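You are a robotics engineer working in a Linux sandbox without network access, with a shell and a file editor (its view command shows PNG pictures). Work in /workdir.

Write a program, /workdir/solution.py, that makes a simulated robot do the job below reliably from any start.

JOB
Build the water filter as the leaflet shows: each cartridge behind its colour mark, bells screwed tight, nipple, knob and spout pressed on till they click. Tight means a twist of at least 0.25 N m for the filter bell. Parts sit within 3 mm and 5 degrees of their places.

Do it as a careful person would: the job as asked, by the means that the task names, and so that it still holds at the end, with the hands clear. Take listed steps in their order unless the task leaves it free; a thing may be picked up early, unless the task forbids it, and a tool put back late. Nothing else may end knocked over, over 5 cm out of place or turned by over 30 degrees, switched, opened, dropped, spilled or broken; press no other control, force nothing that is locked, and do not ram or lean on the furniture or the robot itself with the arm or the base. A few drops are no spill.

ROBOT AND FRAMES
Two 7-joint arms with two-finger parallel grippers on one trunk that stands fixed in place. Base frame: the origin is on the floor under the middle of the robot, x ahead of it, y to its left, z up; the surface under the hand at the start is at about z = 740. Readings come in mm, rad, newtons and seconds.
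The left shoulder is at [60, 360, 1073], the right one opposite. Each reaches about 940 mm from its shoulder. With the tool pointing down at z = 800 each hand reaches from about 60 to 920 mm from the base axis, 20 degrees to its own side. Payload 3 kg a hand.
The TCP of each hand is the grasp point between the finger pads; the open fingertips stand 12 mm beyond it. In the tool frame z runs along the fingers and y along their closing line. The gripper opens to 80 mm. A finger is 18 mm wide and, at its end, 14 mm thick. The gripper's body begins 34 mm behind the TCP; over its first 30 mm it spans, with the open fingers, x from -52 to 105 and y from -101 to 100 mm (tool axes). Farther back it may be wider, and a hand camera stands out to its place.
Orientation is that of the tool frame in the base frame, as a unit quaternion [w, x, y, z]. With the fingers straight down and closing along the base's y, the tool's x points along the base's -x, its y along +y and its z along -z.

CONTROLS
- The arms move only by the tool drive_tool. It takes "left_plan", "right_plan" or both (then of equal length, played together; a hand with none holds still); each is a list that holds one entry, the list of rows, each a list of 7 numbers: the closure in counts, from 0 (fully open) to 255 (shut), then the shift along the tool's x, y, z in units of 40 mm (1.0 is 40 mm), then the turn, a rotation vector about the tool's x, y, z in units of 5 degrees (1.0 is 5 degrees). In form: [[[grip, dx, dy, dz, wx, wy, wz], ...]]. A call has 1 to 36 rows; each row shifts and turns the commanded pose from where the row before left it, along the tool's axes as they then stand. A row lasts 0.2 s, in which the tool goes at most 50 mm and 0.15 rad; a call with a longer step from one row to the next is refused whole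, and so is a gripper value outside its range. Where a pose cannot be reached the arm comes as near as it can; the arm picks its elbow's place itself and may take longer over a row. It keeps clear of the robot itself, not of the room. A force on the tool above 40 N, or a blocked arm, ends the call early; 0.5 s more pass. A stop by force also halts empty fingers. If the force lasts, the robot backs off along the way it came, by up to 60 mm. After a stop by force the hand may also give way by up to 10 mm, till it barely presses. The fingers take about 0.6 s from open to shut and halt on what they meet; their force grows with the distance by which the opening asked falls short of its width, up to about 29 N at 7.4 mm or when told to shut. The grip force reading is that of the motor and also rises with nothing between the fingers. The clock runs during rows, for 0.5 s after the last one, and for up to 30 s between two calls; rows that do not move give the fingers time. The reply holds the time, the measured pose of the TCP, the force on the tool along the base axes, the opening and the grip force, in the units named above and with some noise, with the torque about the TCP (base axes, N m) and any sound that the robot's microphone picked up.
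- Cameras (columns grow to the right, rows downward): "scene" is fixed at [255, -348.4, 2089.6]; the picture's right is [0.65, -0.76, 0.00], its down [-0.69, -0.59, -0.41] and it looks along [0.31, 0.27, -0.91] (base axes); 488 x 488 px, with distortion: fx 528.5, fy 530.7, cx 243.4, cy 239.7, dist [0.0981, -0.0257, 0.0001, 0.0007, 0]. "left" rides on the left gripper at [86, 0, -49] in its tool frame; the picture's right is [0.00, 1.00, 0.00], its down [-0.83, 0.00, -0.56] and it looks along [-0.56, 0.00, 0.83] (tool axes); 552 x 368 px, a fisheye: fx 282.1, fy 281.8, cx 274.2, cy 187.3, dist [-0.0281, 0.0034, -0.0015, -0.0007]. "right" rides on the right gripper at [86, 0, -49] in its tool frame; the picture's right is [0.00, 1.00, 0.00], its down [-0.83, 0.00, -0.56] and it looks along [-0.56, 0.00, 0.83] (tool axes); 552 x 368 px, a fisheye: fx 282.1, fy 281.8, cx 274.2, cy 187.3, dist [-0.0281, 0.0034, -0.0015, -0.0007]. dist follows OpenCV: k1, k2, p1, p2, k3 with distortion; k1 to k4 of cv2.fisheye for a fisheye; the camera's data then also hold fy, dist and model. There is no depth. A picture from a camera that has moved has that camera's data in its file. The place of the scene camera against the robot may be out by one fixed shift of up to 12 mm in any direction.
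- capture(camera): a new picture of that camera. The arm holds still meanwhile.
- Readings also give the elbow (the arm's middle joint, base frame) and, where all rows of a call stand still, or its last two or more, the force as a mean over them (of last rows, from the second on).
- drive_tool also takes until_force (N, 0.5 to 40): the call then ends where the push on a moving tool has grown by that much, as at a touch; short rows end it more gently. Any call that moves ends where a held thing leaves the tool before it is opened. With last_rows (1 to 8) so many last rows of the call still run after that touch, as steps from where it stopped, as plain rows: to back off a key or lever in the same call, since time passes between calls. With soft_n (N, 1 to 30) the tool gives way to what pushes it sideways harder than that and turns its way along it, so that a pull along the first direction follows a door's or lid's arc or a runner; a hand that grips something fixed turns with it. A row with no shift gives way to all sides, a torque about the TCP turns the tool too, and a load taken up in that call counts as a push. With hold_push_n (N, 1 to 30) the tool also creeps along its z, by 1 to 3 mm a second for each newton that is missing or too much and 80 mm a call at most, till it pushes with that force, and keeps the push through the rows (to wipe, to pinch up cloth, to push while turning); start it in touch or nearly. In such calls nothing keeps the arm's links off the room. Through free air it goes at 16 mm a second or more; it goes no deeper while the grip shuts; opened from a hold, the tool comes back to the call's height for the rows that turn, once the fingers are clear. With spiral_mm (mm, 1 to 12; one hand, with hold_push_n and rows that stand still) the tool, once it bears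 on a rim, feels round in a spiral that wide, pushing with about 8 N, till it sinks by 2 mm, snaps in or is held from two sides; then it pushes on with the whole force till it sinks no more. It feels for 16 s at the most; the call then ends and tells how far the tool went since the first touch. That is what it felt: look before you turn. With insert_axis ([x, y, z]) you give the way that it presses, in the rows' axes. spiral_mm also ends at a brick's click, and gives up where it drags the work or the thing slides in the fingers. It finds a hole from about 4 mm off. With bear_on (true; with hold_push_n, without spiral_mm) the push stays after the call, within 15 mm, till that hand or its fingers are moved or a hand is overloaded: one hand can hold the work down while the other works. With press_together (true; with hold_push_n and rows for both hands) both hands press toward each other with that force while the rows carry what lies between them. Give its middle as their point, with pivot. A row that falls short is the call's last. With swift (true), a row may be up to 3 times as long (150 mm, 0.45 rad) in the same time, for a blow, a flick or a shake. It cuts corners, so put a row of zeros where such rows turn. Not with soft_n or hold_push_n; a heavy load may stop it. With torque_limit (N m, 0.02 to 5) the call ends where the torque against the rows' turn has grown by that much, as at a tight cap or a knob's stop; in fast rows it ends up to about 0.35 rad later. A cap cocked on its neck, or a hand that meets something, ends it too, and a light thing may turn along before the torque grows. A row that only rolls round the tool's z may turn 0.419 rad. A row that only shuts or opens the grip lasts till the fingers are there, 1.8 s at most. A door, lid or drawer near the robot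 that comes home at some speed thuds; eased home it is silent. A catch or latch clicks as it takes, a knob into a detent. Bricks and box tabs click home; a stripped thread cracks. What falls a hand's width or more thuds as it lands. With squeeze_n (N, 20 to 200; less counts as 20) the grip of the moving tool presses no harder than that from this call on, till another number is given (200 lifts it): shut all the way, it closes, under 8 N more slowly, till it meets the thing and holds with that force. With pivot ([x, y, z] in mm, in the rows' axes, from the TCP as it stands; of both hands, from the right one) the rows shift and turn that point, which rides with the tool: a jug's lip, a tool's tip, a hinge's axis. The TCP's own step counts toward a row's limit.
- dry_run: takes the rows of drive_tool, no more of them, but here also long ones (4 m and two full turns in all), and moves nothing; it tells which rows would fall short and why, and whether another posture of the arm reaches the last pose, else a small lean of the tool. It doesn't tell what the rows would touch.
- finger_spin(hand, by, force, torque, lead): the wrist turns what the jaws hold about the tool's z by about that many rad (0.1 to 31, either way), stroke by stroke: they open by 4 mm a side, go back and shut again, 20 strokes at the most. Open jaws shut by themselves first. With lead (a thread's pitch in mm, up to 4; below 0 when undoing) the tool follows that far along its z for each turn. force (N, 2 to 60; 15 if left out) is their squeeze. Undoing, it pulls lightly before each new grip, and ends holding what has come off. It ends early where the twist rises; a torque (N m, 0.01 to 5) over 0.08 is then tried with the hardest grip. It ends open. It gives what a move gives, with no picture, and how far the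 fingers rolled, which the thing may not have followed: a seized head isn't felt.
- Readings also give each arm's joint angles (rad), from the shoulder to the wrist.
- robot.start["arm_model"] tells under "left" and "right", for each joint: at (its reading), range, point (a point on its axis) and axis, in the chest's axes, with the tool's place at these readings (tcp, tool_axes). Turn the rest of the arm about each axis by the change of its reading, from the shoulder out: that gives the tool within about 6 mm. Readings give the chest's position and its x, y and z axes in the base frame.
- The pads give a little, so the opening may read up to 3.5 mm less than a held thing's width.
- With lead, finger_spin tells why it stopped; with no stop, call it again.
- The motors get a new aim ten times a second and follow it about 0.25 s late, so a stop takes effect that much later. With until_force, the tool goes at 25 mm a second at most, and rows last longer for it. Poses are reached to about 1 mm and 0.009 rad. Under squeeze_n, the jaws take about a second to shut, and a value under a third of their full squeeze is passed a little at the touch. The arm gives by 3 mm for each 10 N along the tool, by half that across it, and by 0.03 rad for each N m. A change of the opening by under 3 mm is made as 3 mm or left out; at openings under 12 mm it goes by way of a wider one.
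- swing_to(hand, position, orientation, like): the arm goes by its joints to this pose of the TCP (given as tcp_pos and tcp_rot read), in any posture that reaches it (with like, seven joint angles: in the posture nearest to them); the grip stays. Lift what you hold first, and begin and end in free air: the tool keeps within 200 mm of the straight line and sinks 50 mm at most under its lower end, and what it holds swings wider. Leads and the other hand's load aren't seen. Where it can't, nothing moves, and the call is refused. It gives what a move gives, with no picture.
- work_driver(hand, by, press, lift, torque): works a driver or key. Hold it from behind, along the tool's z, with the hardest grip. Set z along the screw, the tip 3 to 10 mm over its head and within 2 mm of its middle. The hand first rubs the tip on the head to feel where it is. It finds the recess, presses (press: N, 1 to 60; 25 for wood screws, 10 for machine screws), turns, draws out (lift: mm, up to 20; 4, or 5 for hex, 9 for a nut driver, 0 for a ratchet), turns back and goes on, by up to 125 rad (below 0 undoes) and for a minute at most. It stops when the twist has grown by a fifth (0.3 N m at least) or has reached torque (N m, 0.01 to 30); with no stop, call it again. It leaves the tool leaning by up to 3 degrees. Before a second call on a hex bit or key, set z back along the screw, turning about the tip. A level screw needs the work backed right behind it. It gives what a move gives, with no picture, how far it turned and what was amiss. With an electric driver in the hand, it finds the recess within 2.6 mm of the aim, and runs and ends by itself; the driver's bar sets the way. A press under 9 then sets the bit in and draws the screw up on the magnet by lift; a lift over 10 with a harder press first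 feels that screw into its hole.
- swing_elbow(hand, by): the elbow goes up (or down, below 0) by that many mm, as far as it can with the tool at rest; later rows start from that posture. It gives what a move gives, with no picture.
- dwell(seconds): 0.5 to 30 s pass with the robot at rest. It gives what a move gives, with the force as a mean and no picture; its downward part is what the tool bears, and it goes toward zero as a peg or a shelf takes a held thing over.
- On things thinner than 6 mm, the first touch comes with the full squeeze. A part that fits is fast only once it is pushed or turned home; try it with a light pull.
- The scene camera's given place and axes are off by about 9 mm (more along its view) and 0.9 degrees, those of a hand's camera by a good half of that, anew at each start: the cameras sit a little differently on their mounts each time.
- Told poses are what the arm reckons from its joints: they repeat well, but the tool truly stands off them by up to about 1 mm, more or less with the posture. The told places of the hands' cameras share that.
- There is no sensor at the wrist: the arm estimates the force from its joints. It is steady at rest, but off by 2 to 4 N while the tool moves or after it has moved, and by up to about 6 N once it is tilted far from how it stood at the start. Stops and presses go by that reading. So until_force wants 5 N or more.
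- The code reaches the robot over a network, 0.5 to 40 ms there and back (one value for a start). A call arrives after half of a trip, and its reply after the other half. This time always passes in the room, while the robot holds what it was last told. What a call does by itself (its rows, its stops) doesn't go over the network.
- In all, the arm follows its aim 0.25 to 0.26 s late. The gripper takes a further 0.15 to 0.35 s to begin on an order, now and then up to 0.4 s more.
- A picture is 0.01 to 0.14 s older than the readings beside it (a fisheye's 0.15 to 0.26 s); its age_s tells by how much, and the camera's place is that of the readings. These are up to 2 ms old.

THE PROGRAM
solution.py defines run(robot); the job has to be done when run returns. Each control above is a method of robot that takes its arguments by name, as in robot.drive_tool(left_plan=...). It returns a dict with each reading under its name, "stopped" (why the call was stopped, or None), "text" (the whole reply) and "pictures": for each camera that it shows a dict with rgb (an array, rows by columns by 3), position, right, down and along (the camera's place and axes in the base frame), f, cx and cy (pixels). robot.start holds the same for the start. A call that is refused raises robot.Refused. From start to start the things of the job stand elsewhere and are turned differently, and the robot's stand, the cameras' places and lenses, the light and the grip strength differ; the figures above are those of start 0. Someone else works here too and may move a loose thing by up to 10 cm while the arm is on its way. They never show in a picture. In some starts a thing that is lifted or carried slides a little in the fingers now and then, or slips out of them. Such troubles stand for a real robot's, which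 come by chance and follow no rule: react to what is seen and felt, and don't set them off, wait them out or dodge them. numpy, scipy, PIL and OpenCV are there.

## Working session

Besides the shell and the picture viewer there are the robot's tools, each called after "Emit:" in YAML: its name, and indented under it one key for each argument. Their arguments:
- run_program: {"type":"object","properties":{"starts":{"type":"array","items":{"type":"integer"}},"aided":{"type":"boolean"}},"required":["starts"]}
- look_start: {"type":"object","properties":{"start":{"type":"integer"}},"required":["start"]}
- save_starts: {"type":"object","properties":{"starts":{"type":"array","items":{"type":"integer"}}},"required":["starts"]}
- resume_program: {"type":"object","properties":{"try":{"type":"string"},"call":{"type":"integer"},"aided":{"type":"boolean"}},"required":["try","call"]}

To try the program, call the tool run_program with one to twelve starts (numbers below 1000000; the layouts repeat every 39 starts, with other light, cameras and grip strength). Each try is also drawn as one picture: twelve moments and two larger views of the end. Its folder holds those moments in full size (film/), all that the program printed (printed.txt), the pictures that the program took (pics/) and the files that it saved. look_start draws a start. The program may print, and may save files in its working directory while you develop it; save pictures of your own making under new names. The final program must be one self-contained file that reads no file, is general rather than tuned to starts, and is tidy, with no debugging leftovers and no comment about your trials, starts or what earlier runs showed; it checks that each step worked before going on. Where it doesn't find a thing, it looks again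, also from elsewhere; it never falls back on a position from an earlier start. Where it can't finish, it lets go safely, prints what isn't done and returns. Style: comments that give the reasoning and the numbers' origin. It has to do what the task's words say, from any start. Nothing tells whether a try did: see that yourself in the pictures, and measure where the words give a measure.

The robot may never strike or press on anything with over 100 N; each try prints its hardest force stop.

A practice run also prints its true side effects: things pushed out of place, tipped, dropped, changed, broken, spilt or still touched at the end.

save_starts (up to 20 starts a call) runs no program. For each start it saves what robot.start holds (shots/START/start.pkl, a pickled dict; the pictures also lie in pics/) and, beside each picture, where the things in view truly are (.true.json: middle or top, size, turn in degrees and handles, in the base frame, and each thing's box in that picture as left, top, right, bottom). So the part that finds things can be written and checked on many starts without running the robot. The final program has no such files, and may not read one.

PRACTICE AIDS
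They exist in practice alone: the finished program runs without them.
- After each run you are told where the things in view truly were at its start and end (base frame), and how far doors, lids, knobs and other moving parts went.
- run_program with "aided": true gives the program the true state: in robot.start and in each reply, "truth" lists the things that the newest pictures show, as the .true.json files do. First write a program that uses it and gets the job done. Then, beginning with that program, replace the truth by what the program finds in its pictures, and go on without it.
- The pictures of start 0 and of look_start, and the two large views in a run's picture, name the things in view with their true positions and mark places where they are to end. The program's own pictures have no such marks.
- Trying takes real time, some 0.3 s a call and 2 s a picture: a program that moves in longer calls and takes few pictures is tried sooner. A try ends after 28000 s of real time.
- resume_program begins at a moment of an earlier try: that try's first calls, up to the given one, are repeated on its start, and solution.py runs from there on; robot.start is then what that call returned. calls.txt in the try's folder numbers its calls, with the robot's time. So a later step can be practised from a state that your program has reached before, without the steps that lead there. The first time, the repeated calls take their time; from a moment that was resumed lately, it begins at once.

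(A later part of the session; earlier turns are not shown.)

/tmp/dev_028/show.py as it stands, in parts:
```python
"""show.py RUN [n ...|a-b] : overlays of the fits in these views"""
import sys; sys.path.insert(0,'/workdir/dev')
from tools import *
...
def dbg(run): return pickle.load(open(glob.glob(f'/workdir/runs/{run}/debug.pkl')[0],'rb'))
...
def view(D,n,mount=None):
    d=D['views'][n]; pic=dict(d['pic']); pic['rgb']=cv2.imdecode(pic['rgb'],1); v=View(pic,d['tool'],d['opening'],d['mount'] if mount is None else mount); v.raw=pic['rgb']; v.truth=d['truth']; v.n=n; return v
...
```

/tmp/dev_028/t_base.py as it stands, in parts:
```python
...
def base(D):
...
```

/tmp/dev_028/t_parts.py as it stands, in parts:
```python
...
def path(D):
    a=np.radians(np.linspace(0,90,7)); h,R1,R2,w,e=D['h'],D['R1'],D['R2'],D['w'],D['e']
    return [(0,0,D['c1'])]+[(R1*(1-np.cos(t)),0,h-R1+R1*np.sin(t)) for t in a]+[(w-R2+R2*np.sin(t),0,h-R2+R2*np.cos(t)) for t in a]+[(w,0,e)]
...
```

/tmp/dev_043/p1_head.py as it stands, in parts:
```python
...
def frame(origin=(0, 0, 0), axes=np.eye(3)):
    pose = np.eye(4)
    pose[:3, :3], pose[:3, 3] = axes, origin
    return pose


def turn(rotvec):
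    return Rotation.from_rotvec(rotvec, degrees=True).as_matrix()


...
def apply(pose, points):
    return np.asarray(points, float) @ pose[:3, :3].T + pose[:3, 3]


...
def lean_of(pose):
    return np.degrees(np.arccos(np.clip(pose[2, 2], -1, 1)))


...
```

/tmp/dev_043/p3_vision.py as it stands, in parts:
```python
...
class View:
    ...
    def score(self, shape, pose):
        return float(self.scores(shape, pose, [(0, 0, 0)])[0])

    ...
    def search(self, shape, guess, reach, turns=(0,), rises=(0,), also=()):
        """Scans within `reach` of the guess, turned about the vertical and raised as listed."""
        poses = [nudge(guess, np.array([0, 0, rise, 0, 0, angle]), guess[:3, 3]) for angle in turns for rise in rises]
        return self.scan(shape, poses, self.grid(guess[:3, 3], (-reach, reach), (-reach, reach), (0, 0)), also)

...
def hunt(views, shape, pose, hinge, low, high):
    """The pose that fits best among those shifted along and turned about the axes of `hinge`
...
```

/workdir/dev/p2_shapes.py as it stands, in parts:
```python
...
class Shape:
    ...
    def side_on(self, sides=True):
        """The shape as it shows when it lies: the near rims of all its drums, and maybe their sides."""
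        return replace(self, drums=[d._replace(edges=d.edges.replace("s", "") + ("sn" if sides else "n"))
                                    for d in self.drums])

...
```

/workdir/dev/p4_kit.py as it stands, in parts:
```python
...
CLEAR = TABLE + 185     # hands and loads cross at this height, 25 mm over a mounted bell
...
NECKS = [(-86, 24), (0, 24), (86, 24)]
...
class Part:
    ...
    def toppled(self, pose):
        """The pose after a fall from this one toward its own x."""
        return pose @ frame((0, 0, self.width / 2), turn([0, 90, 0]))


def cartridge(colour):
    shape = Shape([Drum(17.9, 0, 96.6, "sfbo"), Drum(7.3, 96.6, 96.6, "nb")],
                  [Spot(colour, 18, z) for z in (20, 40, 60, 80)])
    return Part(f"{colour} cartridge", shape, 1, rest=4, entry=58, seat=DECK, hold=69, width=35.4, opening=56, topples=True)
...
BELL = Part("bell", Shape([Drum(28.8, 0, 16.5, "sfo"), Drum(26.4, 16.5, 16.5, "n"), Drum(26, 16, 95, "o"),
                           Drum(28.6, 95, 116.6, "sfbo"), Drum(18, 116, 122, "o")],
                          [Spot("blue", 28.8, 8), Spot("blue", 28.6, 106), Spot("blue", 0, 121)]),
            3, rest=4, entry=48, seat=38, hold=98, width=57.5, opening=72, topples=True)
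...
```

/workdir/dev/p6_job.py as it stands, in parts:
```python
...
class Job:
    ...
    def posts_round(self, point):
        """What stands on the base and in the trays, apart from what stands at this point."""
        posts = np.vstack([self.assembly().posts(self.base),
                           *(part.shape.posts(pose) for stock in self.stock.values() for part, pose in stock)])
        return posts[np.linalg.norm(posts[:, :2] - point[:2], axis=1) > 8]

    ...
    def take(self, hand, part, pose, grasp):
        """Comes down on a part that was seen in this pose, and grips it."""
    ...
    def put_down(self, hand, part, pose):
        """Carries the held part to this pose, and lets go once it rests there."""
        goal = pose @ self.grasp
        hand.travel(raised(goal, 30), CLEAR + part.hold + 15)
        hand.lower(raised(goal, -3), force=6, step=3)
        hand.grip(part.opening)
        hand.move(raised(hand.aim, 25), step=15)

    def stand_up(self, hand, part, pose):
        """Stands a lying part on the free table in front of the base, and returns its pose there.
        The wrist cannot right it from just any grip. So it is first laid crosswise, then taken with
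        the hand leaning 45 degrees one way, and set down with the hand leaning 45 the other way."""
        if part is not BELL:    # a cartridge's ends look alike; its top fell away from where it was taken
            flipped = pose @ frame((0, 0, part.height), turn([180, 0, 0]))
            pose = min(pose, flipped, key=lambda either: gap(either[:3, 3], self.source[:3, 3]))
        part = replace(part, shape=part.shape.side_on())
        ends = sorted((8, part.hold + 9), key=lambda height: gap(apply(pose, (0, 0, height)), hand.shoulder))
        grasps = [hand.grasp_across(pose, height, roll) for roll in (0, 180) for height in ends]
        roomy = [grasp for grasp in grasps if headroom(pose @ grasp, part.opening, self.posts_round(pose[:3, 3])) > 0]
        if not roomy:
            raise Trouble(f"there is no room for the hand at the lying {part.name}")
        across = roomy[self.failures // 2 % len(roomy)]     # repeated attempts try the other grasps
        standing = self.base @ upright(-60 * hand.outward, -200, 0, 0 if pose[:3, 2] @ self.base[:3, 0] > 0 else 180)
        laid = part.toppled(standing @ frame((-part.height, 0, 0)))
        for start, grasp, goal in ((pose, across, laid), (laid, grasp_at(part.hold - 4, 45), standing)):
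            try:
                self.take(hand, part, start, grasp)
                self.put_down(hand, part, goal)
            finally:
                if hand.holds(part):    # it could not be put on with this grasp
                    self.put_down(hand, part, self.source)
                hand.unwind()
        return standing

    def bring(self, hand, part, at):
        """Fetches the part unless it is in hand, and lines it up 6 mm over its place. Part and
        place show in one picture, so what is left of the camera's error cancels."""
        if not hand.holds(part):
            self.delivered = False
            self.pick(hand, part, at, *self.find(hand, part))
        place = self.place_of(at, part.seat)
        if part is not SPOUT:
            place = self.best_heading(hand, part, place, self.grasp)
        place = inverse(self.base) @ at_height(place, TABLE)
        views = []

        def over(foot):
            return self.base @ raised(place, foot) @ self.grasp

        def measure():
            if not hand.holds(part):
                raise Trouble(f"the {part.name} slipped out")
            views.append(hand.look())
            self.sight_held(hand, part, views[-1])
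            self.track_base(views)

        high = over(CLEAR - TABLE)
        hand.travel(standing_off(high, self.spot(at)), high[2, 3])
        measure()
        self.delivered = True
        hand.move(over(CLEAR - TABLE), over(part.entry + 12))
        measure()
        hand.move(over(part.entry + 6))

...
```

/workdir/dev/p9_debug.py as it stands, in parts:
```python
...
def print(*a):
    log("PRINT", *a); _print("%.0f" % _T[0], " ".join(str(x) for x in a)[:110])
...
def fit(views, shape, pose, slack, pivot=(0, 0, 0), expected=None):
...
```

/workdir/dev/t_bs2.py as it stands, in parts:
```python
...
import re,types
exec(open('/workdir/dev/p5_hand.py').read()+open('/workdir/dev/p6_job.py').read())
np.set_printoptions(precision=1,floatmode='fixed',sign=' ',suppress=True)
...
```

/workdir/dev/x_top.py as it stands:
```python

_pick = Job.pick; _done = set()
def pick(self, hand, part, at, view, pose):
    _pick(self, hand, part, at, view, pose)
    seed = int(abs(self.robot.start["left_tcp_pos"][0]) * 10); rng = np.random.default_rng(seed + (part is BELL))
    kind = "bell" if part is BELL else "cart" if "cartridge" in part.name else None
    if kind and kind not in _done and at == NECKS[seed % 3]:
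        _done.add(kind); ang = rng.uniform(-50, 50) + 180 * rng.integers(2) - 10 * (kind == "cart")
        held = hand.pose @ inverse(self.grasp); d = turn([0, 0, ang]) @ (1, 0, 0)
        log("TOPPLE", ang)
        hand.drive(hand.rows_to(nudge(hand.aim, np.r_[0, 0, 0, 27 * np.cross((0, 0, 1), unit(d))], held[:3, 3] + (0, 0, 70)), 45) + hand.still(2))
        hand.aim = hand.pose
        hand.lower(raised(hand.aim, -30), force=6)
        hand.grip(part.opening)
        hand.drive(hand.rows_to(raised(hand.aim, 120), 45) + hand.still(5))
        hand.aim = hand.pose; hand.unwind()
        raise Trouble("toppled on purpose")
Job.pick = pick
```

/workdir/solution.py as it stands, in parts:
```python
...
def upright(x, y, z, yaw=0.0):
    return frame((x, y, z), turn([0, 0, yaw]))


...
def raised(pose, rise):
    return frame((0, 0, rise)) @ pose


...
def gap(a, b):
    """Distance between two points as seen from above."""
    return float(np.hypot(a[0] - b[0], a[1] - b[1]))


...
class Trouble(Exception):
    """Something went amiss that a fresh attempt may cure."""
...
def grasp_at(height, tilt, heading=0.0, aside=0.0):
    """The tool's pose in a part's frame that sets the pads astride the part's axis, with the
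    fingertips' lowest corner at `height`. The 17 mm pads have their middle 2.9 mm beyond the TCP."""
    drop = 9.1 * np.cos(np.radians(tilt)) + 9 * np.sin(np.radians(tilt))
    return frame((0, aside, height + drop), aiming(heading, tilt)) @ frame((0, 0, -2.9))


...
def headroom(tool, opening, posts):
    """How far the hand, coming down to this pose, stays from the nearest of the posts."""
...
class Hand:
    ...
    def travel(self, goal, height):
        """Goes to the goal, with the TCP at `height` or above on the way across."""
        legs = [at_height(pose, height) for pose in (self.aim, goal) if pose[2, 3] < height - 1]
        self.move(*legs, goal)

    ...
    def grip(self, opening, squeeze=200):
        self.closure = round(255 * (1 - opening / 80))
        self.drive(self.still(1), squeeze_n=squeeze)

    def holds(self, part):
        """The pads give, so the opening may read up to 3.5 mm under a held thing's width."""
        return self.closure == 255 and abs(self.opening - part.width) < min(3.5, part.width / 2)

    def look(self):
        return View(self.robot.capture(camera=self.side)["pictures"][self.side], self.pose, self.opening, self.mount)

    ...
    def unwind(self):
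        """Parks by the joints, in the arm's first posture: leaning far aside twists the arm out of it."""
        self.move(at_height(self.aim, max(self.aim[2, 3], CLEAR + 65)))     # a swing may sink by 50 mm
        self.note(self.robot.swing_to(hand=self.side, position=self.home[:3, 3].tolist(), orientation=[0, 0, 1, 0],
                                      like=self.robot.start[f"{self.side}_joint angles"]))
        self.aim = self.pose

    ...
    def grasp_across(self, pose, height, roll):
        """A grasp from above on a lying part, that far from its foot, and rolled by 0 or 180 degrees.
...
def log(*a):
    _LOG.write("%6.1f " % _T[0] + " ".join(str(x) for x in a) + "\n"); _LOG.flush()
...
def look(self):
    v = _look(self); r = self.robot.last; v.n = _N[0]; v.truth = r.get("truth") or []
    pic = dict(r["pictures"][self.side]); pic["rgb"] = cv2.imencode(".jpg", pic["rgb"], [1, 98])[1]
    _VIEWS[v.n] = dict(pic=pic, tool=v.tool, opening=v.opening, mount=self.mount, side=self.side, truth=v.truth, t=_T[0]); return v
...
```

```bash
cd /workdir; cat > dev/t_ends.py <<'E'
import sys; sys.path.insert(0,'/workdir/dev')
from show import *
from multiprocessing import Pool
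whole=replace(BELL.shape.side_on(),spots=[]); middle=(0,0,BELL.height/2)
def one(run):
    D=dbg(run); out=[]; done=set()
    for f in D['fits']:
        if f['name']!='bell' or abs(f['pose'][2,2])>.4 or f['n'] in done: continue
        done.add(f['n']); v=view(D,f['n']); vs=[v]
        if abs(v.tool[2,3]-1060)<3: vs=[view(D,max(n for n in D['views'] if n<f['n'])),v]
        T=[x for x in v.truth if 'bell' in x['name'] and 60<x['tilt']<120]
        res=[]
        for p in (f['pose'],f['pose']@frame((0,0,BELL.height),turn([180,0,0]))):
            st=hunt(vs,whole,p,p@frame(middle),(-3,-3,-3,-3,-3,0),(3,3,3,3,3,0)) if 0 else v.search(whole,p,14)[0].pose
            s=fit(vs,whole,st,(3,3,3,3,3,0),middle)
            e=min([np.linalg.norm(apply(s.pose,(0,0,60))-x['centre']) for x in T]+[99])
            res.append((e,np.mean([u.score(whole,s.pose) for u in vs]),np.mean([u.score(BELL.shape.side_on(False),s.pose) for u in vs])))
        res.sort()
        out.append('%s v%d z%.0f tl%.0f  right e%.1f %.2f %.2f | wrong e%.1f %.2f %.2f | d %.2f %.2f'%(run,f['n'],v.tool[2,3],180-lean_of(v.tool),*res[0],*res[1],res[0][1]-res[1][1],res[0][2]-res[1][2]))
    return out
with Pool(2) as P:
    for r in P.imap(one,'045_start1078 046_start1088 046_start1089 046_start1091 046_start1093 047_start1089 047_start1091 047_start1094 047_start1096'.split()): print('\n'.join(r))
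E
python3 dev/t_ends.py
```

```text
045_start1078 v20 z1060 tl0  right e1.9 0.53 0.58 | wrong e7.6 0.40 0.42 | d 0.13 0.16
045_start1078 v23 z864 tl11  right e1.3 0.68 0.79 | wrong e7.4 0.53 0.59 | d 0.15 0.21
045_start1078 v26 z784 tl11  right e4.9 0.37 0.21 | wrong e8.7 0.35 0.17 | d 0.02 0.04
045_start1078 v35 z850 tl45  right e1.8 0.68 0.78 | wrong e10.6 0.47 0.45 | d 0.22 0.32
045_start1078 v38 z771 tl45  right e0.7 0.62 0.78 | wrong e8.8 0.51 0.60 | d 0.10 0.18
046_start1088 v242 z1060 tl0  right e8.2 0.66 0.68 | wrong e9.6 0.57 0.60 | d 0.09 0.09
046_start1088 v245 z865 tl6  right e8.7 0.59 0.63 | wrong e13.0 0.69 0.76 | d -0.10 -0.14
046_start1088 v248 z786 tl6  right e22.6 0.20 0.14 | wrong e29.5 0.58 0.69 | d -0.38 -0.55
046_start1088 v257 z851 tl45  right e1.4 0.63 0.73 | wrong e9.9 0.46 0.48 | d 0.17 0.25
046_start1088 v260 z772 tl45  right e1.6 0.64 0.76 | wrong e10.0 0.51 0.57 | d 0.13 0.20
046_start1089 v243 z1060 tl0  right e7.4 0.45 0.43 | wrong e10.4 0.47 0.43 | d -0.02 0.00
046_start1089 v263 z1060 tl0  right e2.3 0.50 0.53 | wrong e5.4 0.45 0.41 | d 0.05 0.12
046_start1089 v283 z1061 tl0  right e1.0 0.51 0.56 | wrong e7.6 0.47 0.48 | d 0.04 0.08
046_start1089 v303 z1059 tl0  right e2.0 0.53 0.57 | wrong e6.3 0.46 0.44 | d 0.07 0.13
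046_start1091 v251 z1060 tl0  right e1.4 0.46 0.47 | wrong e9.0 0.41 0.36 | d 0.05 0.11
046_start1091 v254 z856 tl0  right e3.1 0.69 0.73 | wrong e9.7 0.54 0.55 | d 0.15 0.18
046_start1091 v257 z779 tl0  right e1.3 0.61 0.58 | wrong e7.4 0.66 0.56 | d -0.05 0.02
046_start1091 v266 z851 tl45  right e1.7 0.66 0.75 | wrong e9.9 0.49 0.50 | d 0.17 0.25
046_start1091 v269 z771 tl45  right e1.5 0.64 0.74 | wrong e10.1 0.54 0.56 | d 0.10 0.18
046_start1093 v234 z1059 tl0  right e10.7 0.53 0.53 | wrong e18.9 0.56 0.57 | d -0.02 -0.04
046_start1093 v237 z858 tl13  right e3.4 0.47 0.59 | wrong e8.7 0.42 0.50 | d 0.05 0.09
046_start1093 v240 z780 tl13  right e16.3 0.51 0.73 | wrong e22.5 0.45 0.61 | d 0.07 0.12
046_start1093 v249 z851 tl45  right e2.5 0.60 0.67 | wrong e13.7 0.43 0.42 | d 0.17 0.25
046_start1093 v252 z772 tl45  right e2.3 0.65 0.75 | wrong e10.0 0.48 0.54 | d 0.17 0.21
047_start1089 v367 z1060 tl0  right e3.8 0.67 0.74 | wrong e7.5 0.60 0.64 | d 0.07 0.10
047_start1089 v370 z858 tl0  right e1.6 0.74 0.84 | wrong e4.4 0.59 0.62 | d 0.15 0.21
047_start1089 v373 z781 tl0  right e2.3 0.50 0.55 | wrong e5.3 0.61 0.66 | d -0.11 -0.11
047_start1089 v383 z851 tl45  right e1.6 0.68 0.75 | wrong e10.7 0.44 0.37 | d 0.24 0.38
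047_start1089 v386 z771 tl45  right e1.3 0.64 0.78 | wrong e9.7 0.50 0.53 | d 0.14 0.25
047_start1091 v307 z1059 tl0  right e1.1 0.54 0.59 | wrong e8.6 0.56 0.60 | d -0.02 -0.00
047_start1091 v310 z858 tl0  right e36.3 0.58 0.62 | wrong e38.2 0.68 0.77 | d -0.10 -0.16
047_start1091 v313 z778 tl0  right e72.9 0.25 0.19 | wrong e73.1 0.21 0.11 | d 0.04 0.08
047_start1091 v320 z1060 tl0  right e1.0 0.53 0.52 | wrong e6.7 0.44 0.44 | d 0.09 0.08
047_start1091 v323 z861 tl0  right e1.9 0.70 0.71 | wrong e8.4 0.67 0.64 | d 0.04 0.07
047_start1091 v326 z780 tl0  right e1.9 0.59 0.56 | wrong e4.2 0.49 0.41 | d 0.10 0.15
047_start1091 v336 z851 tl45  right e1.4 0.70 0.78 | wrong e8.5 0.47 0.44 | d 0.24 0.34
047_start1091 v339 z771 tl45  right e1.4 0.63 0.76 | wrong e8.5 0.50 0.53 | d 0.12 0.23
047_start1094 v332 z1061 tl0  right e1.7 0.66 0.73 | wrong e6.5 0.58 0.62 | d 0.08 0.11
047_start1094 v335 z858 tl0  right e1.0 0.74 0.83 | wrong e3.6 0.63 0.68 | d 0.11 0.16
047_start1094 v338 z781 tl0  right e2.6 0.23 0.16 | wrong e4.2 0.54 0.61 | d -0.31 -0.45
047_start1094 v348 z852 tl45  right e1.7 0.70 0.76 | wrong e10.0 0.49 0.44 | d 0.21 0.32
047_start1094 v351 z772 tl45  right e1.4 0.64 0.81 | wrong e9.6 0.57 0.61 | d 0.07 0.20
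047_start1096 v328 z1060 tl0  right e1.5 0.54 0.59 | wrong e5.8 0.56 0.58 | d -0.02 0.01
047_start1096 v331 z856 tl0  right e2.4 0.66 0.72 | wrong e9.0 0.56 0.60 | d 0.10 0.12
047_start1096 v334 z778 tl0  right e5.9 0.50 0.49 | wrong e9.1 0.57 0.61 | d -0.06 -0.12
047_start1096 v344 z850 tl45  right e1.5 0.65 0.73 | wrong e9.9 0.46 0.45 | d 0.19 0.28
047_start1096 v347 z773 tl45  right e2.4 0.50 0.59 | wrong e11.4 0.51 0.56 | d -0.01 0.04
```

```bash
cd /workdir; cp -r dev /tmp/dev_047; python3 - <<'E'
import re
p='/workdir/dev/p6_job.py'; s=open(p).read()
a=s.index('    def stand_up(self'); b=s.index('    def bring(self')
s=s[:a]+'''    def shift(self, hand, part, pose, grasp, goal):
        """Moves a part to the goal. This grasp would not do for putting it on, so it is let go in any case."""
        try:
            self.take(hand, part, pose, grasp)
            self.put_down(hand, part, goal)
        finally:
            if hand.holds(part):
                self.put_down(hand, part, self.source)
            hand.unwind()

    def stand_up(self, hand, part, pose):
        """Stands a lying part on the free table in front of the base, and returns its pose there.
        The wrist cannot right it from just any grip. So it is first laid crosswise, then taken with
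        the hand leaning 45 degrees one way, and set down with the hand leaning 45 the other way."""
        is_bell, part = part is BELL, replace(part, shape=replace(part.shape.side_on(), spots=[]))
        if not is_bell:     # a cartridge's ends look alike; its top fell away from where it was taken
            pose = min(pose, part.flipped(pose), key=lambda either: gap(either[:3, 3], self.source[:3, 3]))
        ends = sorted((8, part.hold + 9), key=lambda height: gap(apply(pose, (0, 0, height)), hand.shoulder))
        grasps = [hand.grasp_across(pose, height, roll) for roll in (0, 180) for height in ends]
        roomy = [grasp for grasp in grasps if headroom(pose @ grasp, part.opening, self.posts_round(pose[:3, 3])) > 0]
        if not roomy:
            raise Trouble(f"there is no room for the hand at the lying {part.name}")
        across = roomy[self.failures // 2 % len(roomy)]     # repeated attempts try the other grasps
        standing = self.base @ upright(-60 * hand.outward, -200, 0, 0 if pose[:3, 2] @ self.base[:3, 0] > 0 else 180)
        laid, slanted = part.toppled(standing @ frame((-part.height, 0, 0))), grasp_at(part.hold - 4, 45)
        self.shift(hand, part, pose, across, laid)
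        if is_bell:     # from afar its collar may pass for its cap, but not from close by
            hand.travel(raised(laid @ slanted, 80), CLEAR + 15)
            view = hand.look()
            if view.search(part.shape, part.flipped(laid), 14)[0].score > view.search(part.shape, laid, 14)[0].score:
                laid, standing = part.flipped(laid), standing @ upright(0, 0, 0, 180)
                hand.unwind()
        self.shift(hand, part, laid, slanted, standing)
        return standing

'''+s[b:]
open(p,'w').write(s)
p='/workdir/dev/p4_kit.py'; s=open(p).read()
s=s.replace('''        return pose @ frame((0, 0, self.width / 2), turn([0, 90, 0]))
''','''        return pose @ frame((0, 0, self.width / 2), turn([0, 90, 0]))

    def flipped(self, pose):
        """The pose with its foot and its top changing places."""
        return pose @ frame((0, 0, self.height), turn([180, 0, 0]))
''')
open(p,'w').write(s)
t=open('/workdir/dev/x_top.py').read().replace('at == NECKS[seed % 3]','at == NECKS[0]')
t+='''
_lying = Job.lying
def lying(self, views, hand, part):
    p = _lying(self, views, hand, part)
    if p is not None and int(abs(self.robot.start["left_tcp_pos"][1]) * 10) % 3:
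        log("FORCED FLIP"); return part.flipped(p)
    return p
Job.lying = lying
'''
open('/workdir/dev/x_flip.py','w').write(t)
E
cat dev/build.py; python3 dev/build.py debug extra=x_flip.py "skip=seal,cartridge,screwing,finding the base with the left" "stop=setting on bell 2"; python3 -c "import ast;ast.parse(open('solution.py').read())"; tail -5 solution.py
```

```text
"""build.py [debug] [stop=NAME] [from=RUN:STEP] [extra=FILE]"""
import sys,re,glob
D='/workdir/dev/'; a=dict((x.split('=',1)+[1])[:2] for x in sys.argv[1:])
src=''.join(open(f).read() for f in sorted(glob.glob(D+'p[1-6]_*.py')))
if a:
    state=skip=None
    if 'from' in a:
        run,step=a['from'].split(':'); skip=[]
        for l in open(glob.glob(f'/workdir/runs/{run}/log.txt')[0]):
            m=re.match(r'\s*[\d.]+ STEP (.*) call (\d+) STATE (.*)',l)
            if m:
                if m[1].startswith(step): state=m[3]; print('resume at call',m[2]); break
                skip.append(m[1])
    if 'skip' in a: skip=(skip or [])+a['skip'].split(',')
    src+=f"\nSTATE = {state}\nSKIP = {skip}\nSTOP = {a.get('stop')!r}\nGO_ON = {'goon' in a}\nATTEMPTS = {a.get('attempts','ATTEMPTS')}\n"
    if 'extra' in a: src+=open(D+a['extra']).read()
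    src+=open(D+'p9_debug.py').read()
compile(src,'s','exec'); open('/workdir/solution.py','w').write(src); print(len(src.split('\n')),'lines')
1344 lines
    if STATE: spy.start = robot.dwell(seconds=0.5)
    try: _run(spy)
    except KeyboardInterrupt: pass
    except Exception: log(traceback.format_exc()); _print(traceback.format_exc()[-600:])
    pickle.dump(dict(views=_VIEWS, fits=_FITS), open("debug.pkl", "wb")); _print("end %.0f s, %d calls" % (_T[0], _N[0]))
```

Emit:
run_program:
  starts: [1088,1089,1090,1091,1092,1094,1095,1096]
  aided: true

```text
start 1088: the program ran to its end; ended at 119 s after 60 calls; force stops 0; side effects: none; picture: runs/048_start1088/film.png
truly, at the start (base frame, mm): filter base middle [710.0, 30.0, 769.0], turned -90.0 degrees; seal ring middle [642.0, 439.0, 754.0], turned -98.0 degrees; sediment cartridge middle [817.0, 327.0, 792.0], turned -98.0 degrees; seal ring middle [630.0, 352.0, 754.0], turned -98.0 degrees; carbon cartridge middle [805.0, 240.0, 792.0], turned -98.0 degrees; seal ring middle [619.0, 265.0, 754.0], turned -98.0 degrees; ceramic cartridge middle [829.0, 414.0, 792.0], turned -98.0 degrees; filter bell middle [809.0, -216.0, 804.0], turned -96.0 degrees; filter bell middle [799.0, -303.0, 804.0], turned -96.0 degrees; filter bell middle [790.0, -391.0, 804.0], turned -96.0 degrees; hose nipple middle [718.0, 270.0, 770.0], turned -98.0 degrees; swan spout middle [639.0, -338.0, 817.0], turned -6.0 degrees; tap knob middle [633.0, -215.0, 755.0], turned -96.0 degrees; aluminium tray middle [728.0, 339.0, 749.0], turned -98.0 degrees; baking tray middle [715.0, -294.0, 749.0], turned -96.0 degrees
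truly, at the end (base frame, mm): filter base middle [710.0, 30.0, 769.0], turned -90.0 degrees; seal ring middle [642.0, 439.0, 754.0], turned -98.0 degrees; sediment cartridge middle [817.0, 327.0, 792.0], turned -98.0 degrees; seal ring middle [630.0, 352.0, 754.0], turned -98.0 degrees; carbon cartridge middle [805.0, 240.0, 792.0], turned -98.0 degrees; seal ring middle [619.0, 265.0, 754.0], turned -98.0 degrees; ceramic cartridge middle [829.0, 414.0, 792.0], turned -98.0 degrees; filter bell middle [809.0, -216.0, 804.0], turned -96.0 degrees; filter bell middle [734.0, 116.0, 845.0], turned -86.0 degrees; filter bell middle [732.0, -383.0, 773.0], turned -112.0 degrees; hose nipple middle [718.0, 270.0, 770.0], turned -98.0 degrees; swan spout middle [640.0, -338.0, 817.0], turned -6.0 degrees; tap knob middle [633.0, -215.0, 755.0], turned -96.0 degrees; filter leaflet middle [1006.0, 16.0, 873.0], turned -90.0 degrees; aluminium tray middle [728.0, 339.0, 749.0], turned -98.0 degrees; baking tray middle [715.0, -294.0, 749.0], turned -96.0 degrees
73 setting on bell 1: toppled on purpose
end 119 s, 60 calls

start 1089: the program ran to its end; ended at 126 s after 59 calls; force stops 0; side effects: none; picture: runs/048_start1089/film.png
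truly, at the start (base frame, mm): filter base middle [664.0, -25.0, 769.0], turned -86.0 degrees; seal ring middle [612.0, 390.0, 754.0], turned -102.0 degrees; sediment cartridge middle [778.0, 265.0, 792.0], turned -102.0 degrees; seal ring middle [594.0, 304.0, 754.0], turned -102.0 degrees; carbon cartridge middle [760.0, 179.0, 792.0], turned -102.0 degrees; seal ring middle [576.0, 218.0, 754.0], turned -102.0 degrees; ceramic cartridge middle [796.0, 351.0, 792.0], turned -102.0 degrees; filter bell middle [769.0, -243.0, 804.0], turned -92.0 degrees; filter bell middle [766.0, -331.0, 804.0], turned -92.0 degrees; filter bell middle [763.0, -419.0, 804.0], turned -92.0 degrees; hose nipple middle [675.0, 216.0, 770.0], turned -102.0 degrees; swan spout middle [609.0, -378.0, 817.0], turned -2.0 degrees; tap knob middle [593.0, -256.0, 755.0], turned -92.0 degrees; baking tray middle [681.0, -329.0, 749.0], turned -92.0 degrees; aluminium tray middle [690.0, 284.0, 749.0], turned -102.0 degrees
truly, at the end (base frame, mm): filter base middle [664.0, -25.0, 769.0], turned -86.0 degrees; seal ring middle [612.0, 390.0, 754.0], turned -102.0 degrees; sediment cartridge middle [778.0, 265.0, 792.0], turned -102.0 degrees; seal ring middle [594.0, 304.0, 754.0], turned -102.0 degrees; carbon cartridge middle [760.0, 179.0, 792.0], turned -102.0 degrees; seal ring middle [576.0, 218.0, 754.0], turned -102.0 degrees; ceramic cartridge middle [796.0, 351.0, 792.0], turned -102.0 degrees; filter bell middle [769.0, -243.0, 804.0], turned -92.0 degrees; filter bell middle [838.0, -352.0, 779.0], turned -77.0 degrees; filter bell middle [683.0, 62.0, 845.0], turned -53.0 degrees; hose nipple middle [675.0, 216.0, 770.0], turned -102.0 degrees; swan spout middle [609.0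, -378.0, 817.0], turned -2.0 degrees; tap knob middle [593.0, -256.0, 755.0], turned -92.0 degrees; aluminium tray middle [690.0, 284.0, 749.0], turned -102.0 degrees; filter leaflet middle [956.0, -34.0, 873.0], turned -90.0 degrees; baking tray middle [681.0, -329.0, 749.0], turned -92.0 degrees
76 setting on bell 1: the right hand fell short of its goal
end 126 s, 59 calls

start 1090: the program ran to its end; ended at 119 s after 59 calls; force stops 0; side effects: none; picture: runs/048_start1090/film.png
truly, at the start (base frame, mm): filter base middle [695.0, -76.0, 769.0], turned -86.0 degrees; seal ring middle [644.0, 350.0, 754.0], turned -100.0 degrees; sediment cartridge middle [814.0, 231.0, 792.0], turned -100.0 degrees; seal ring middle [629.0, 263.0, 754.0], turned -100.0 degrees; carbon cartridge middle [799.0, 144.0, 792.0], turned -100.0 degrees; seal ring middle [614.0, 176.0, 754.0], turned -100.0 degrees; ceramic cartridge middle [829.0, 318.0, 792.0], turned -100.0 degrees; filter bell middle [821.0, -302.0, 804.0], turned -90.0 degrees; filter bell middle [821.0, -390.0, 804.0], turned -90.0 degrees; filter bell middle [820.0, -478.0, 804.0], turned -90.0 degrees; hose nipple middle [714.0, 177.0, 770.0], turned -100.0 degrees; swan spout middle [665.0, -441.0, 817.0], turned 0.0 degrees; tap knob middle [646.0, -319.0, 755.0], turned -90.0 degrees; baking tray middle [736.0, -390.0, 749.0], turned -90.0 degrees; aluminium tray middle [725.0, 246.0, 749.0], turned -100.0 degrees
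truly, at the end (base frame, mm): filter base middle [695.0, -76.0, 769.0], turned -86.0 degrees; seal ring middle [644.0, 350.0, 754.0], turned -100.0 degrees; sediment cartridge middle [814.0, 231.0, 792.0], turned -100.0 degrees; seal ring middle [629.0, 263.0, 754.0], turned -100.0 degrees; carbon cartridge middle [799.0, 144.0, 792.0], turned -100.0 degrees; seal ring middle [614.0, 176.0, 754.0], turned -100.0 degrees; ceramic cartridge middle [829.0, 318.0, 792.0], turned -100.0 degrees; filter bell middle [713.0, 12.0, 845.0], turned -65.0 degrees; filter bell middle [807.0, -406.0, 804.0], turned -90.0 degrees; filter bell middle [820.0, -478.0, 804.0], turned -90.0 degrees; hose nipple middle [714.0, 177.0, 770.0], turned -100.0 degrees; swan spout middle [666.0, -441.0, 817.0], turned 0.0 degrees; tap knob middle [646.0, -319.0, 755.0], turned -90.0 degrees; aluminium tray middle [725.0, 246.0, 749.0], turned -100.0 degrees; filter leaflet middle [1006.0, -84.0, 873.0], turned -90.0 degrees
72 setting on bell 1: the right hand fell short of its goal
end 119 s, 59 calls

start 1091: the program ran to its end; ended at 111 s after 60 calls; force stops 0; side effects: none; picture: runs/048_start1091/film.png
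truly, at the start (base frame, mm): filter base middle [666.0, -125.0, 769.0], turned -94.0 degrees; seal ring middle [611.0, 297.0, 754.0], turned -97.0 degrees; sediment cartridge middle [787.0, 186.0, 792.0], turned -97.0 degrees; seal ring middle [601.0, 209.0, 754.0], turned -97.0 degrees; carbon cartridge middle [776.0, 99.0, 792.0], turned -97.0 degrees; seal ring middle [590.0, 122.0, 754.0], turned -97.0 degrees; ceramic cartridge middle [798.0, 274.0, 792.0], turned -97.0 degrees; filter bell middle [775.0, -337.0, 804.0], turned -90.0 degrees; filter bell middle [775.0, -425.0, 804.0], turned -90.0 degrees; filter bell middle [775.0, -513.0, 804.0], turned -90.0 degrees; hose nipple middle [689.0, 128.0, 770.0], turned -97.0 degrees; swan spout middle [620.0, -477.0, 817.0], turned 0.0 degrees; tap knob middle [600.0, -355.0, 755.0], turned -90.0 degrees; aluminium tray middle [698.0, 197.0, 749.0], turned -97.0 degrees; baking tray middle [690.0, -425.0, 749.0], turned -90.0 degrees
truly, at the end (base frame, mm): filter base middle [666.0, -125.0, 769.0], turned -94.0 degrees; seal ring middle [611.0, 297.0, 754.0], turned -97.0 degrees; sediment cartridge middle [787.0, 186.0, 792.0], turned -97.0 degrees; seal ring middle [601.0, 209.0, 754.0], turned -97.0 degrees; carbon cartridge middle [776.0, 99.0, 792.0], turned -97.0 degrees; seal ring middle [590.0, 122.0, 754.0], turned -97.0 degrees; ceramic cartridge middle [798.0, 274.0, 792.0], turned -97.0 degrees; filter bell middle [696.0, -41.0, 845.0], turned -65.0 degrees; filter bell middle [722.0, -410.0, 773.0], turned -103.0 degrees; filter bell middle [775.0, -513.0, 804.0], turned -90.0 degrees; hose nipple middle [689.0, 128.0, 770.0], turned -97.0 degrees; swan spout middle [620.0, -477.0,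 817.0], turned 0.0 degrees; tap knob middle [600.0, -355.0, 755.0], turned -90.0 degrees; filter leaflet middle [956.0, -134.0, 873.0], turned -90.0 degrees; aluminium tray middle [698.0, 197.0, 749.0], turned -97.0 degrees; baking tray middle [690.0, -425.0, 749.0], turned -90.0 degrees
69 setting on bell 1: toppled on purpose
end 112 s, 60 calls

start 1092: the program ran to its end; ended at 119 s after 62 calls; force stops 0; side effects: none; picture: runs/048_start1092/film.png
truly, at the start (base frame, mm): filter base middle [667.0, -27.0, 769.0], turned -89.0 degrees; seal ring middle [598.0, 386.0, 754.0], turned -96.0 degrees; sediment cartridge middle [776.0, 279.0, 792.0], turned -96.0 degrees; seal ring middle [589.0, 299.0, 754.0], turned -96.0 degrees; carbon cartridge middle [766.0, 192.0, 792.0], turned -96.0 degrees; seal ring middle [579.0, 211.0, 754.0], turned -96.0 degrees; ceramic cartridge middle [785.0, 367.0, 792.0], turned -96.0 degrees; filter bell middle [750.0, -240.0, 804.0], turned -88.0 degrees; filter bell middle [754.0, -328.0, 804.0], turned -88.0 degrees; filter bell middle [757.0, -416.0, 804.0], turned -88.0 degrees; hose nipple middle [679.0, 219.0, 770.0], turned -96.0 degrees; swan spout middle [601.0, -386.0, 817.0], turned 2.0 degrees; tap knob middle [576.0, -265.0, 755.0], turned -88.0 degrees; baking tray middle [669.0, -332.0, 749.0], turned -88.0 degrees; aluminium tray middle [686.0, 289.0, 749.0], turned -96.0 degrees; filter leaflet middle [956.0, -34.0, 873.0], turned -90.0 degrees
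truly, at the end (base frame, mm): filter base middle [667.0, -27.0, 769.0], turned -89.0 degrees; seal ring middle [598.0, 386.0, 754.0], turned -96.0 degrees; sediment cartridge middle [776.0, 279.0, 792.0], turned -96.0 degrees; seal ring middle [589.0, 299.0, 754.0], turned -96.0 degrees; carbon cartridge middle [766.0, 192.0, 792.0], turned -96.0 degrees; seal ring middle [579.0, 211.0, 754.0], turned -96.0 degrees; ceramic cartridge middle [785.0, 367.0, 792.0], turned -96.0 degrees; filter bell middle [750.0, -240.0, 804.0], turned -88.0 degrees; filter bell middle [847.0, -261.0, 776.0], turned 56.0 degrees; filter bell middle [690.0, 60.0, 845.0], turned -130.0 degrees; hose nipple middle [679.0, 219.0, 770.0], turned -96.0 degrees; swan spout middle [601.0, -386.0, 817.0], turned 2.0 degrees; tap knob middle [576.0, -265.0, 755.0], turned -88.0 degrees; filter leaflet middle [956.0, -34.0, 873.0], turned -90.0 degrees; aluminium tray middle [686.0, 289.0, 749.0], turned -96.0 degrees; baking tray middle [669.0, -332.0, 749.0], turned -88.0 degrees
70 setting on bell 1: the right hand fell short of its goal
75 setting on bell 1: the right hand fell short of its goal
end 119 s, 62 calls

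start 1094: the program ran to its end; ended at 117 s after 60 calls; force stops 0; side effects: none; picture: runs/048_start1094/film.png
truly, at the start (base frame, mm): filter base middle [671.0, 21.0, 769.0], turned -89.0 degrees; seal ring middle [607.0, 451.0, 754.0], turned -100.0 degrees; sediment cartridge middle [777.0, 333.0, 792.0], turned -100.0 degrees; seal ring middle [592.0, 364.0, 754.0], turned -100.0 degrees; carbon cartridge middle [762.0, 246.0, 792.0], turned -100.0 degrees; seal ring middle [577.0, 277.0, 754.0], turned -100.0 degrees; ceramic cartridge middle [792.0, 419.0, 792.0], turned -100.0 degrees; filter bell middle [752.0, -200.0, 804.0], turned -92.0 degrees; filter bell middle [748.0, -288.0, 804.0], turned -92.0 degrees; filter bell middle [745.0, -375.0, 804.0], turned -92.0 degrees; hose nipple middle [677.0, 279.0, 770.0], turned -100.0 degrees; swan spout middle [591.0, -333.0, 817.0], turned -2.0 degrees; tap knob middle [576.0, -211.0, 755.0], turned -92.0 degrees; baking tray middle [663.0, -284.0, 749.0], turned -92.0 degrees; aluminium tray middle [688.0, 348.0, 749.0], turned -100.0 degrees
truly, at the end (base frame, mm): filter base middle [671.0, 21.0, 769.0], turned -89.0 degrees; seal ring middle [607.0, 451.0, 754.0], turned -100.0 degrees; sediment cartridge middle [777.0, 333.0, 792.0], turned -100.0 degrees; seal ring middle [592.0, 364.0, 754.0], turned -100.0 degrees; carbon cartridge middle [762.0, 246.0, 792.0], turned -100.0 degrees; seal ring middle [577.0, 277.0, 754.0], turned -100.0 degrees; ceramic cartridge middle [792.0, 419.0, 792.0], turned -100.0 degrees; filter bell middle [693.0, 108.0, 845.0], turned -79.0 degrees; filter bell middle [748.0, -287.0, 804.0], turned -93.0 degrees; filter bell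 middle [796.0, -347.0, 777.0], turned -96.0 degrees; hose nipple middle [677.0, 279.0, 770.0], turned -100.0 degrees; swan spout middle [591.0, -333.0, 817.0], turned -2.0 degrees; tap knob middle [576.0, -211.0, 755.0], turned -92.0 degrees; filter leaflet middle [956.0, 16.0, 873.0], turned -90.0 degrees; aluminium tray middle [688.0, 348.0, 749.0], turned -100.0 degrees; baking tray middle [663.0, -284.0, 749.0], turned -92.0 degrees
74 setting on bell 1: toppled on purpose
end 117 s, 60 calls

start 1095: the program ran to its end; ended at 116 s after 60 calls; force stops 0; side effects: none; picture: runs/048_start1095/film.png
truly, at the start (base frame, mm): filter base middle [660.0, -20.0, 769.0], turned -90.0 degrees; seal ring middle [612.0, 390.0, 754.0], turned -102.0 degrees; sediment cartridge middle [778.0, 265.0, 792.0], turned -102.0 degrees; seal ring middle [594.0, 304.0, 754.0], turned -102.0 degrees; carbon cartridge middle [760.0, 179.0, 792.0], turned -102.0 degrees; seal ring middle [576.0, 218.0, 754.0], turned -102.0 degrees; ceramic cartridge middle [796.0, 351.0, 792.0], turned -102.0 degrees; filter bell middle [762.0, -267.0, 804.0], turned -93.0 degrees; filter bell middle [758.0, -355.0, 804.0], turned -93.0 degrees; filter bell middle [753.0, -443.0, 804.0], turned -93.0 degrees; hose nipple middle [675.0, 215.0, 770.0], turned -102.0 degrees; swan spout middle [600.0, -399.0, 817.0], turned -3.0 degrees; tap knob middle [586.0, -277.0, 755.0], turned -93.0 degrees; aluminium tray middle [690.0, 284.0, 749.0], turned -102.0 degrees; baking tray middle [673.0, -351.0, 749.0], turned -93.0 degrees
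truly, at the end (base frame, mm): filter base middle [660.0, -20.0, 769.0], turned -90.0 degrees; seal ring middle [612.0, 390.0, 754.0], turned -102.0 degrees; sediment cartridge middle [778.0, 265.0, 792.0], turned -102.0 degrees; seal ring middle [594.0, 304.0, 754.0], turned -102.0 degrees; carbon cartridge middle [760.0, 179.0, 792.0], turned -102.0 degrees; seal ring middle [576.0, 218.0, 754.0], turned -102.0 degrees; ceramic cartridge middle [796.0, 351.0, 792.0], turned -102.0 degrees; filter bell middle [638.0, -348.0, 773.0], turned 54.0 degrees; filter bell middle [758.0, -355.0, 804.0], turned -93.0 degrees; filter bell middle [684.0, 66.0, 845.0], turned -27.0 degrees; hose nipple middle [675.0, 215.0, 770.0], turned -102.0 degrees; swan spout middle [600.0, -399.0, 817.0], turned -3.0 degrees; tap knob middle [586.0, -277.0, 755.0], turned -93.0 degrees; aluminium tray middle [690.0, 284.0, 749.0], turned -102.0 degrees; filter leaflet middle [956.0, -34.0, 873.0], turned -90.0 degrees
71 setting on bell 1: toppled on purpose
end 116 s, 60 calls

start 1096: the program ran to its end; ended at 116 s after 60 calls; force stops 0; side effects: none; picture: runs/048_start1096/film.png
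truly, at the start (base frame, mm): filter base middle [726.0, -24.0, 769.0], turned -92.0 degrees; seal ring middle [662.0, 391.0, 754.0], turned -102.0 degrees; sediment cartridge middle [828.0, 265.0, 792.0], turned -102.0 degrees; seal ring middle [644.0, 304.0, 754.0], turned -102.0 degrees; carbon cartridge middle [810.0, 179.0, 792.0], turned -102.0 degrees; seal ring middle [626.0, 218.0, 754.0], turned -102.0 degrees; ceramic cartridge middle [846.0, 351.0, 792.0], turned -102.0 degrees; filter bell middle [819.0, -260.0, 804.0], turned -91.0 degrees; filter bell middle [816.0, -348.0, 804.0], turned -91.0 degrees; filter bell middle [814.0, -436.0, 804.0], turned -91.0 degrees; hose nipple middle [725.0, 216.0, 770.0], turned -102.0 degrees; swan spout middle [660.0, -396.0, 817.0], turned -1.0 degrees; tap knob middle [643.0, -273.0, 755.0], turned -91.0 degrees; baking tray middle [731.0, -346.0, 749.0], turned -91.0 degrees; aluminium tray middle [740.0, 284.0, 749.0], turned -102.0 degrees
truly, at the end (base frame, mm): filter base middle [726.0, -24.0, 769.0], turned -92.0 degrees; seal ring middle [662.0, 391.0, 754.0], turned -102.0 degrees; sediment cartridge middle [828.0, 265.0, 792.0], turned -102.0 degrees; seal ring middle [644.0, 304.0, 754.0], turned -102.0 degrees; carbon cartridge middle [810.0, 179.0, 792.0], turned -102.0 degrees; seal ring middle [626.0, 218.0, 754.0], turned -102.0 degrees; ceramic cartridge middle [846.0, 351.0, 792.0], turned -102.0 degrees; filter bell middle [819.0, -260.0, 804.0], turned -91.0 degrees; filter bell middle [767.0, -322.0, 773.0], turned -107.0 degrees; filter bell middle [753.0, 61.0, 845.0], turned -54.0 degrees; hose nipple middle [725.0, 216.0, 770.0], turned -102.0 degrees; swan spout middle [660.0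, -396.0, 817.0], turned -1.0 degrees; tap knob middle [643.0, -273.0, 755.0], turned -91.0 degrees; filter leaflet middle [1006.0, -34.0, 873.0], turned -90.0 degrees; aluminium tray middle [740.0, 284.0, 749.0], turned -102.0 degrees
71 setting on bell 1: toppled on purpose
end 116 s, 60 calls
```

```bash
cd /workdir; python3 dev/build.py debug extra=x_flip.py "skip=seal,cartridge,screwing,finding the base with the left" "stop=nipple"
```

```text
1344 lines
```

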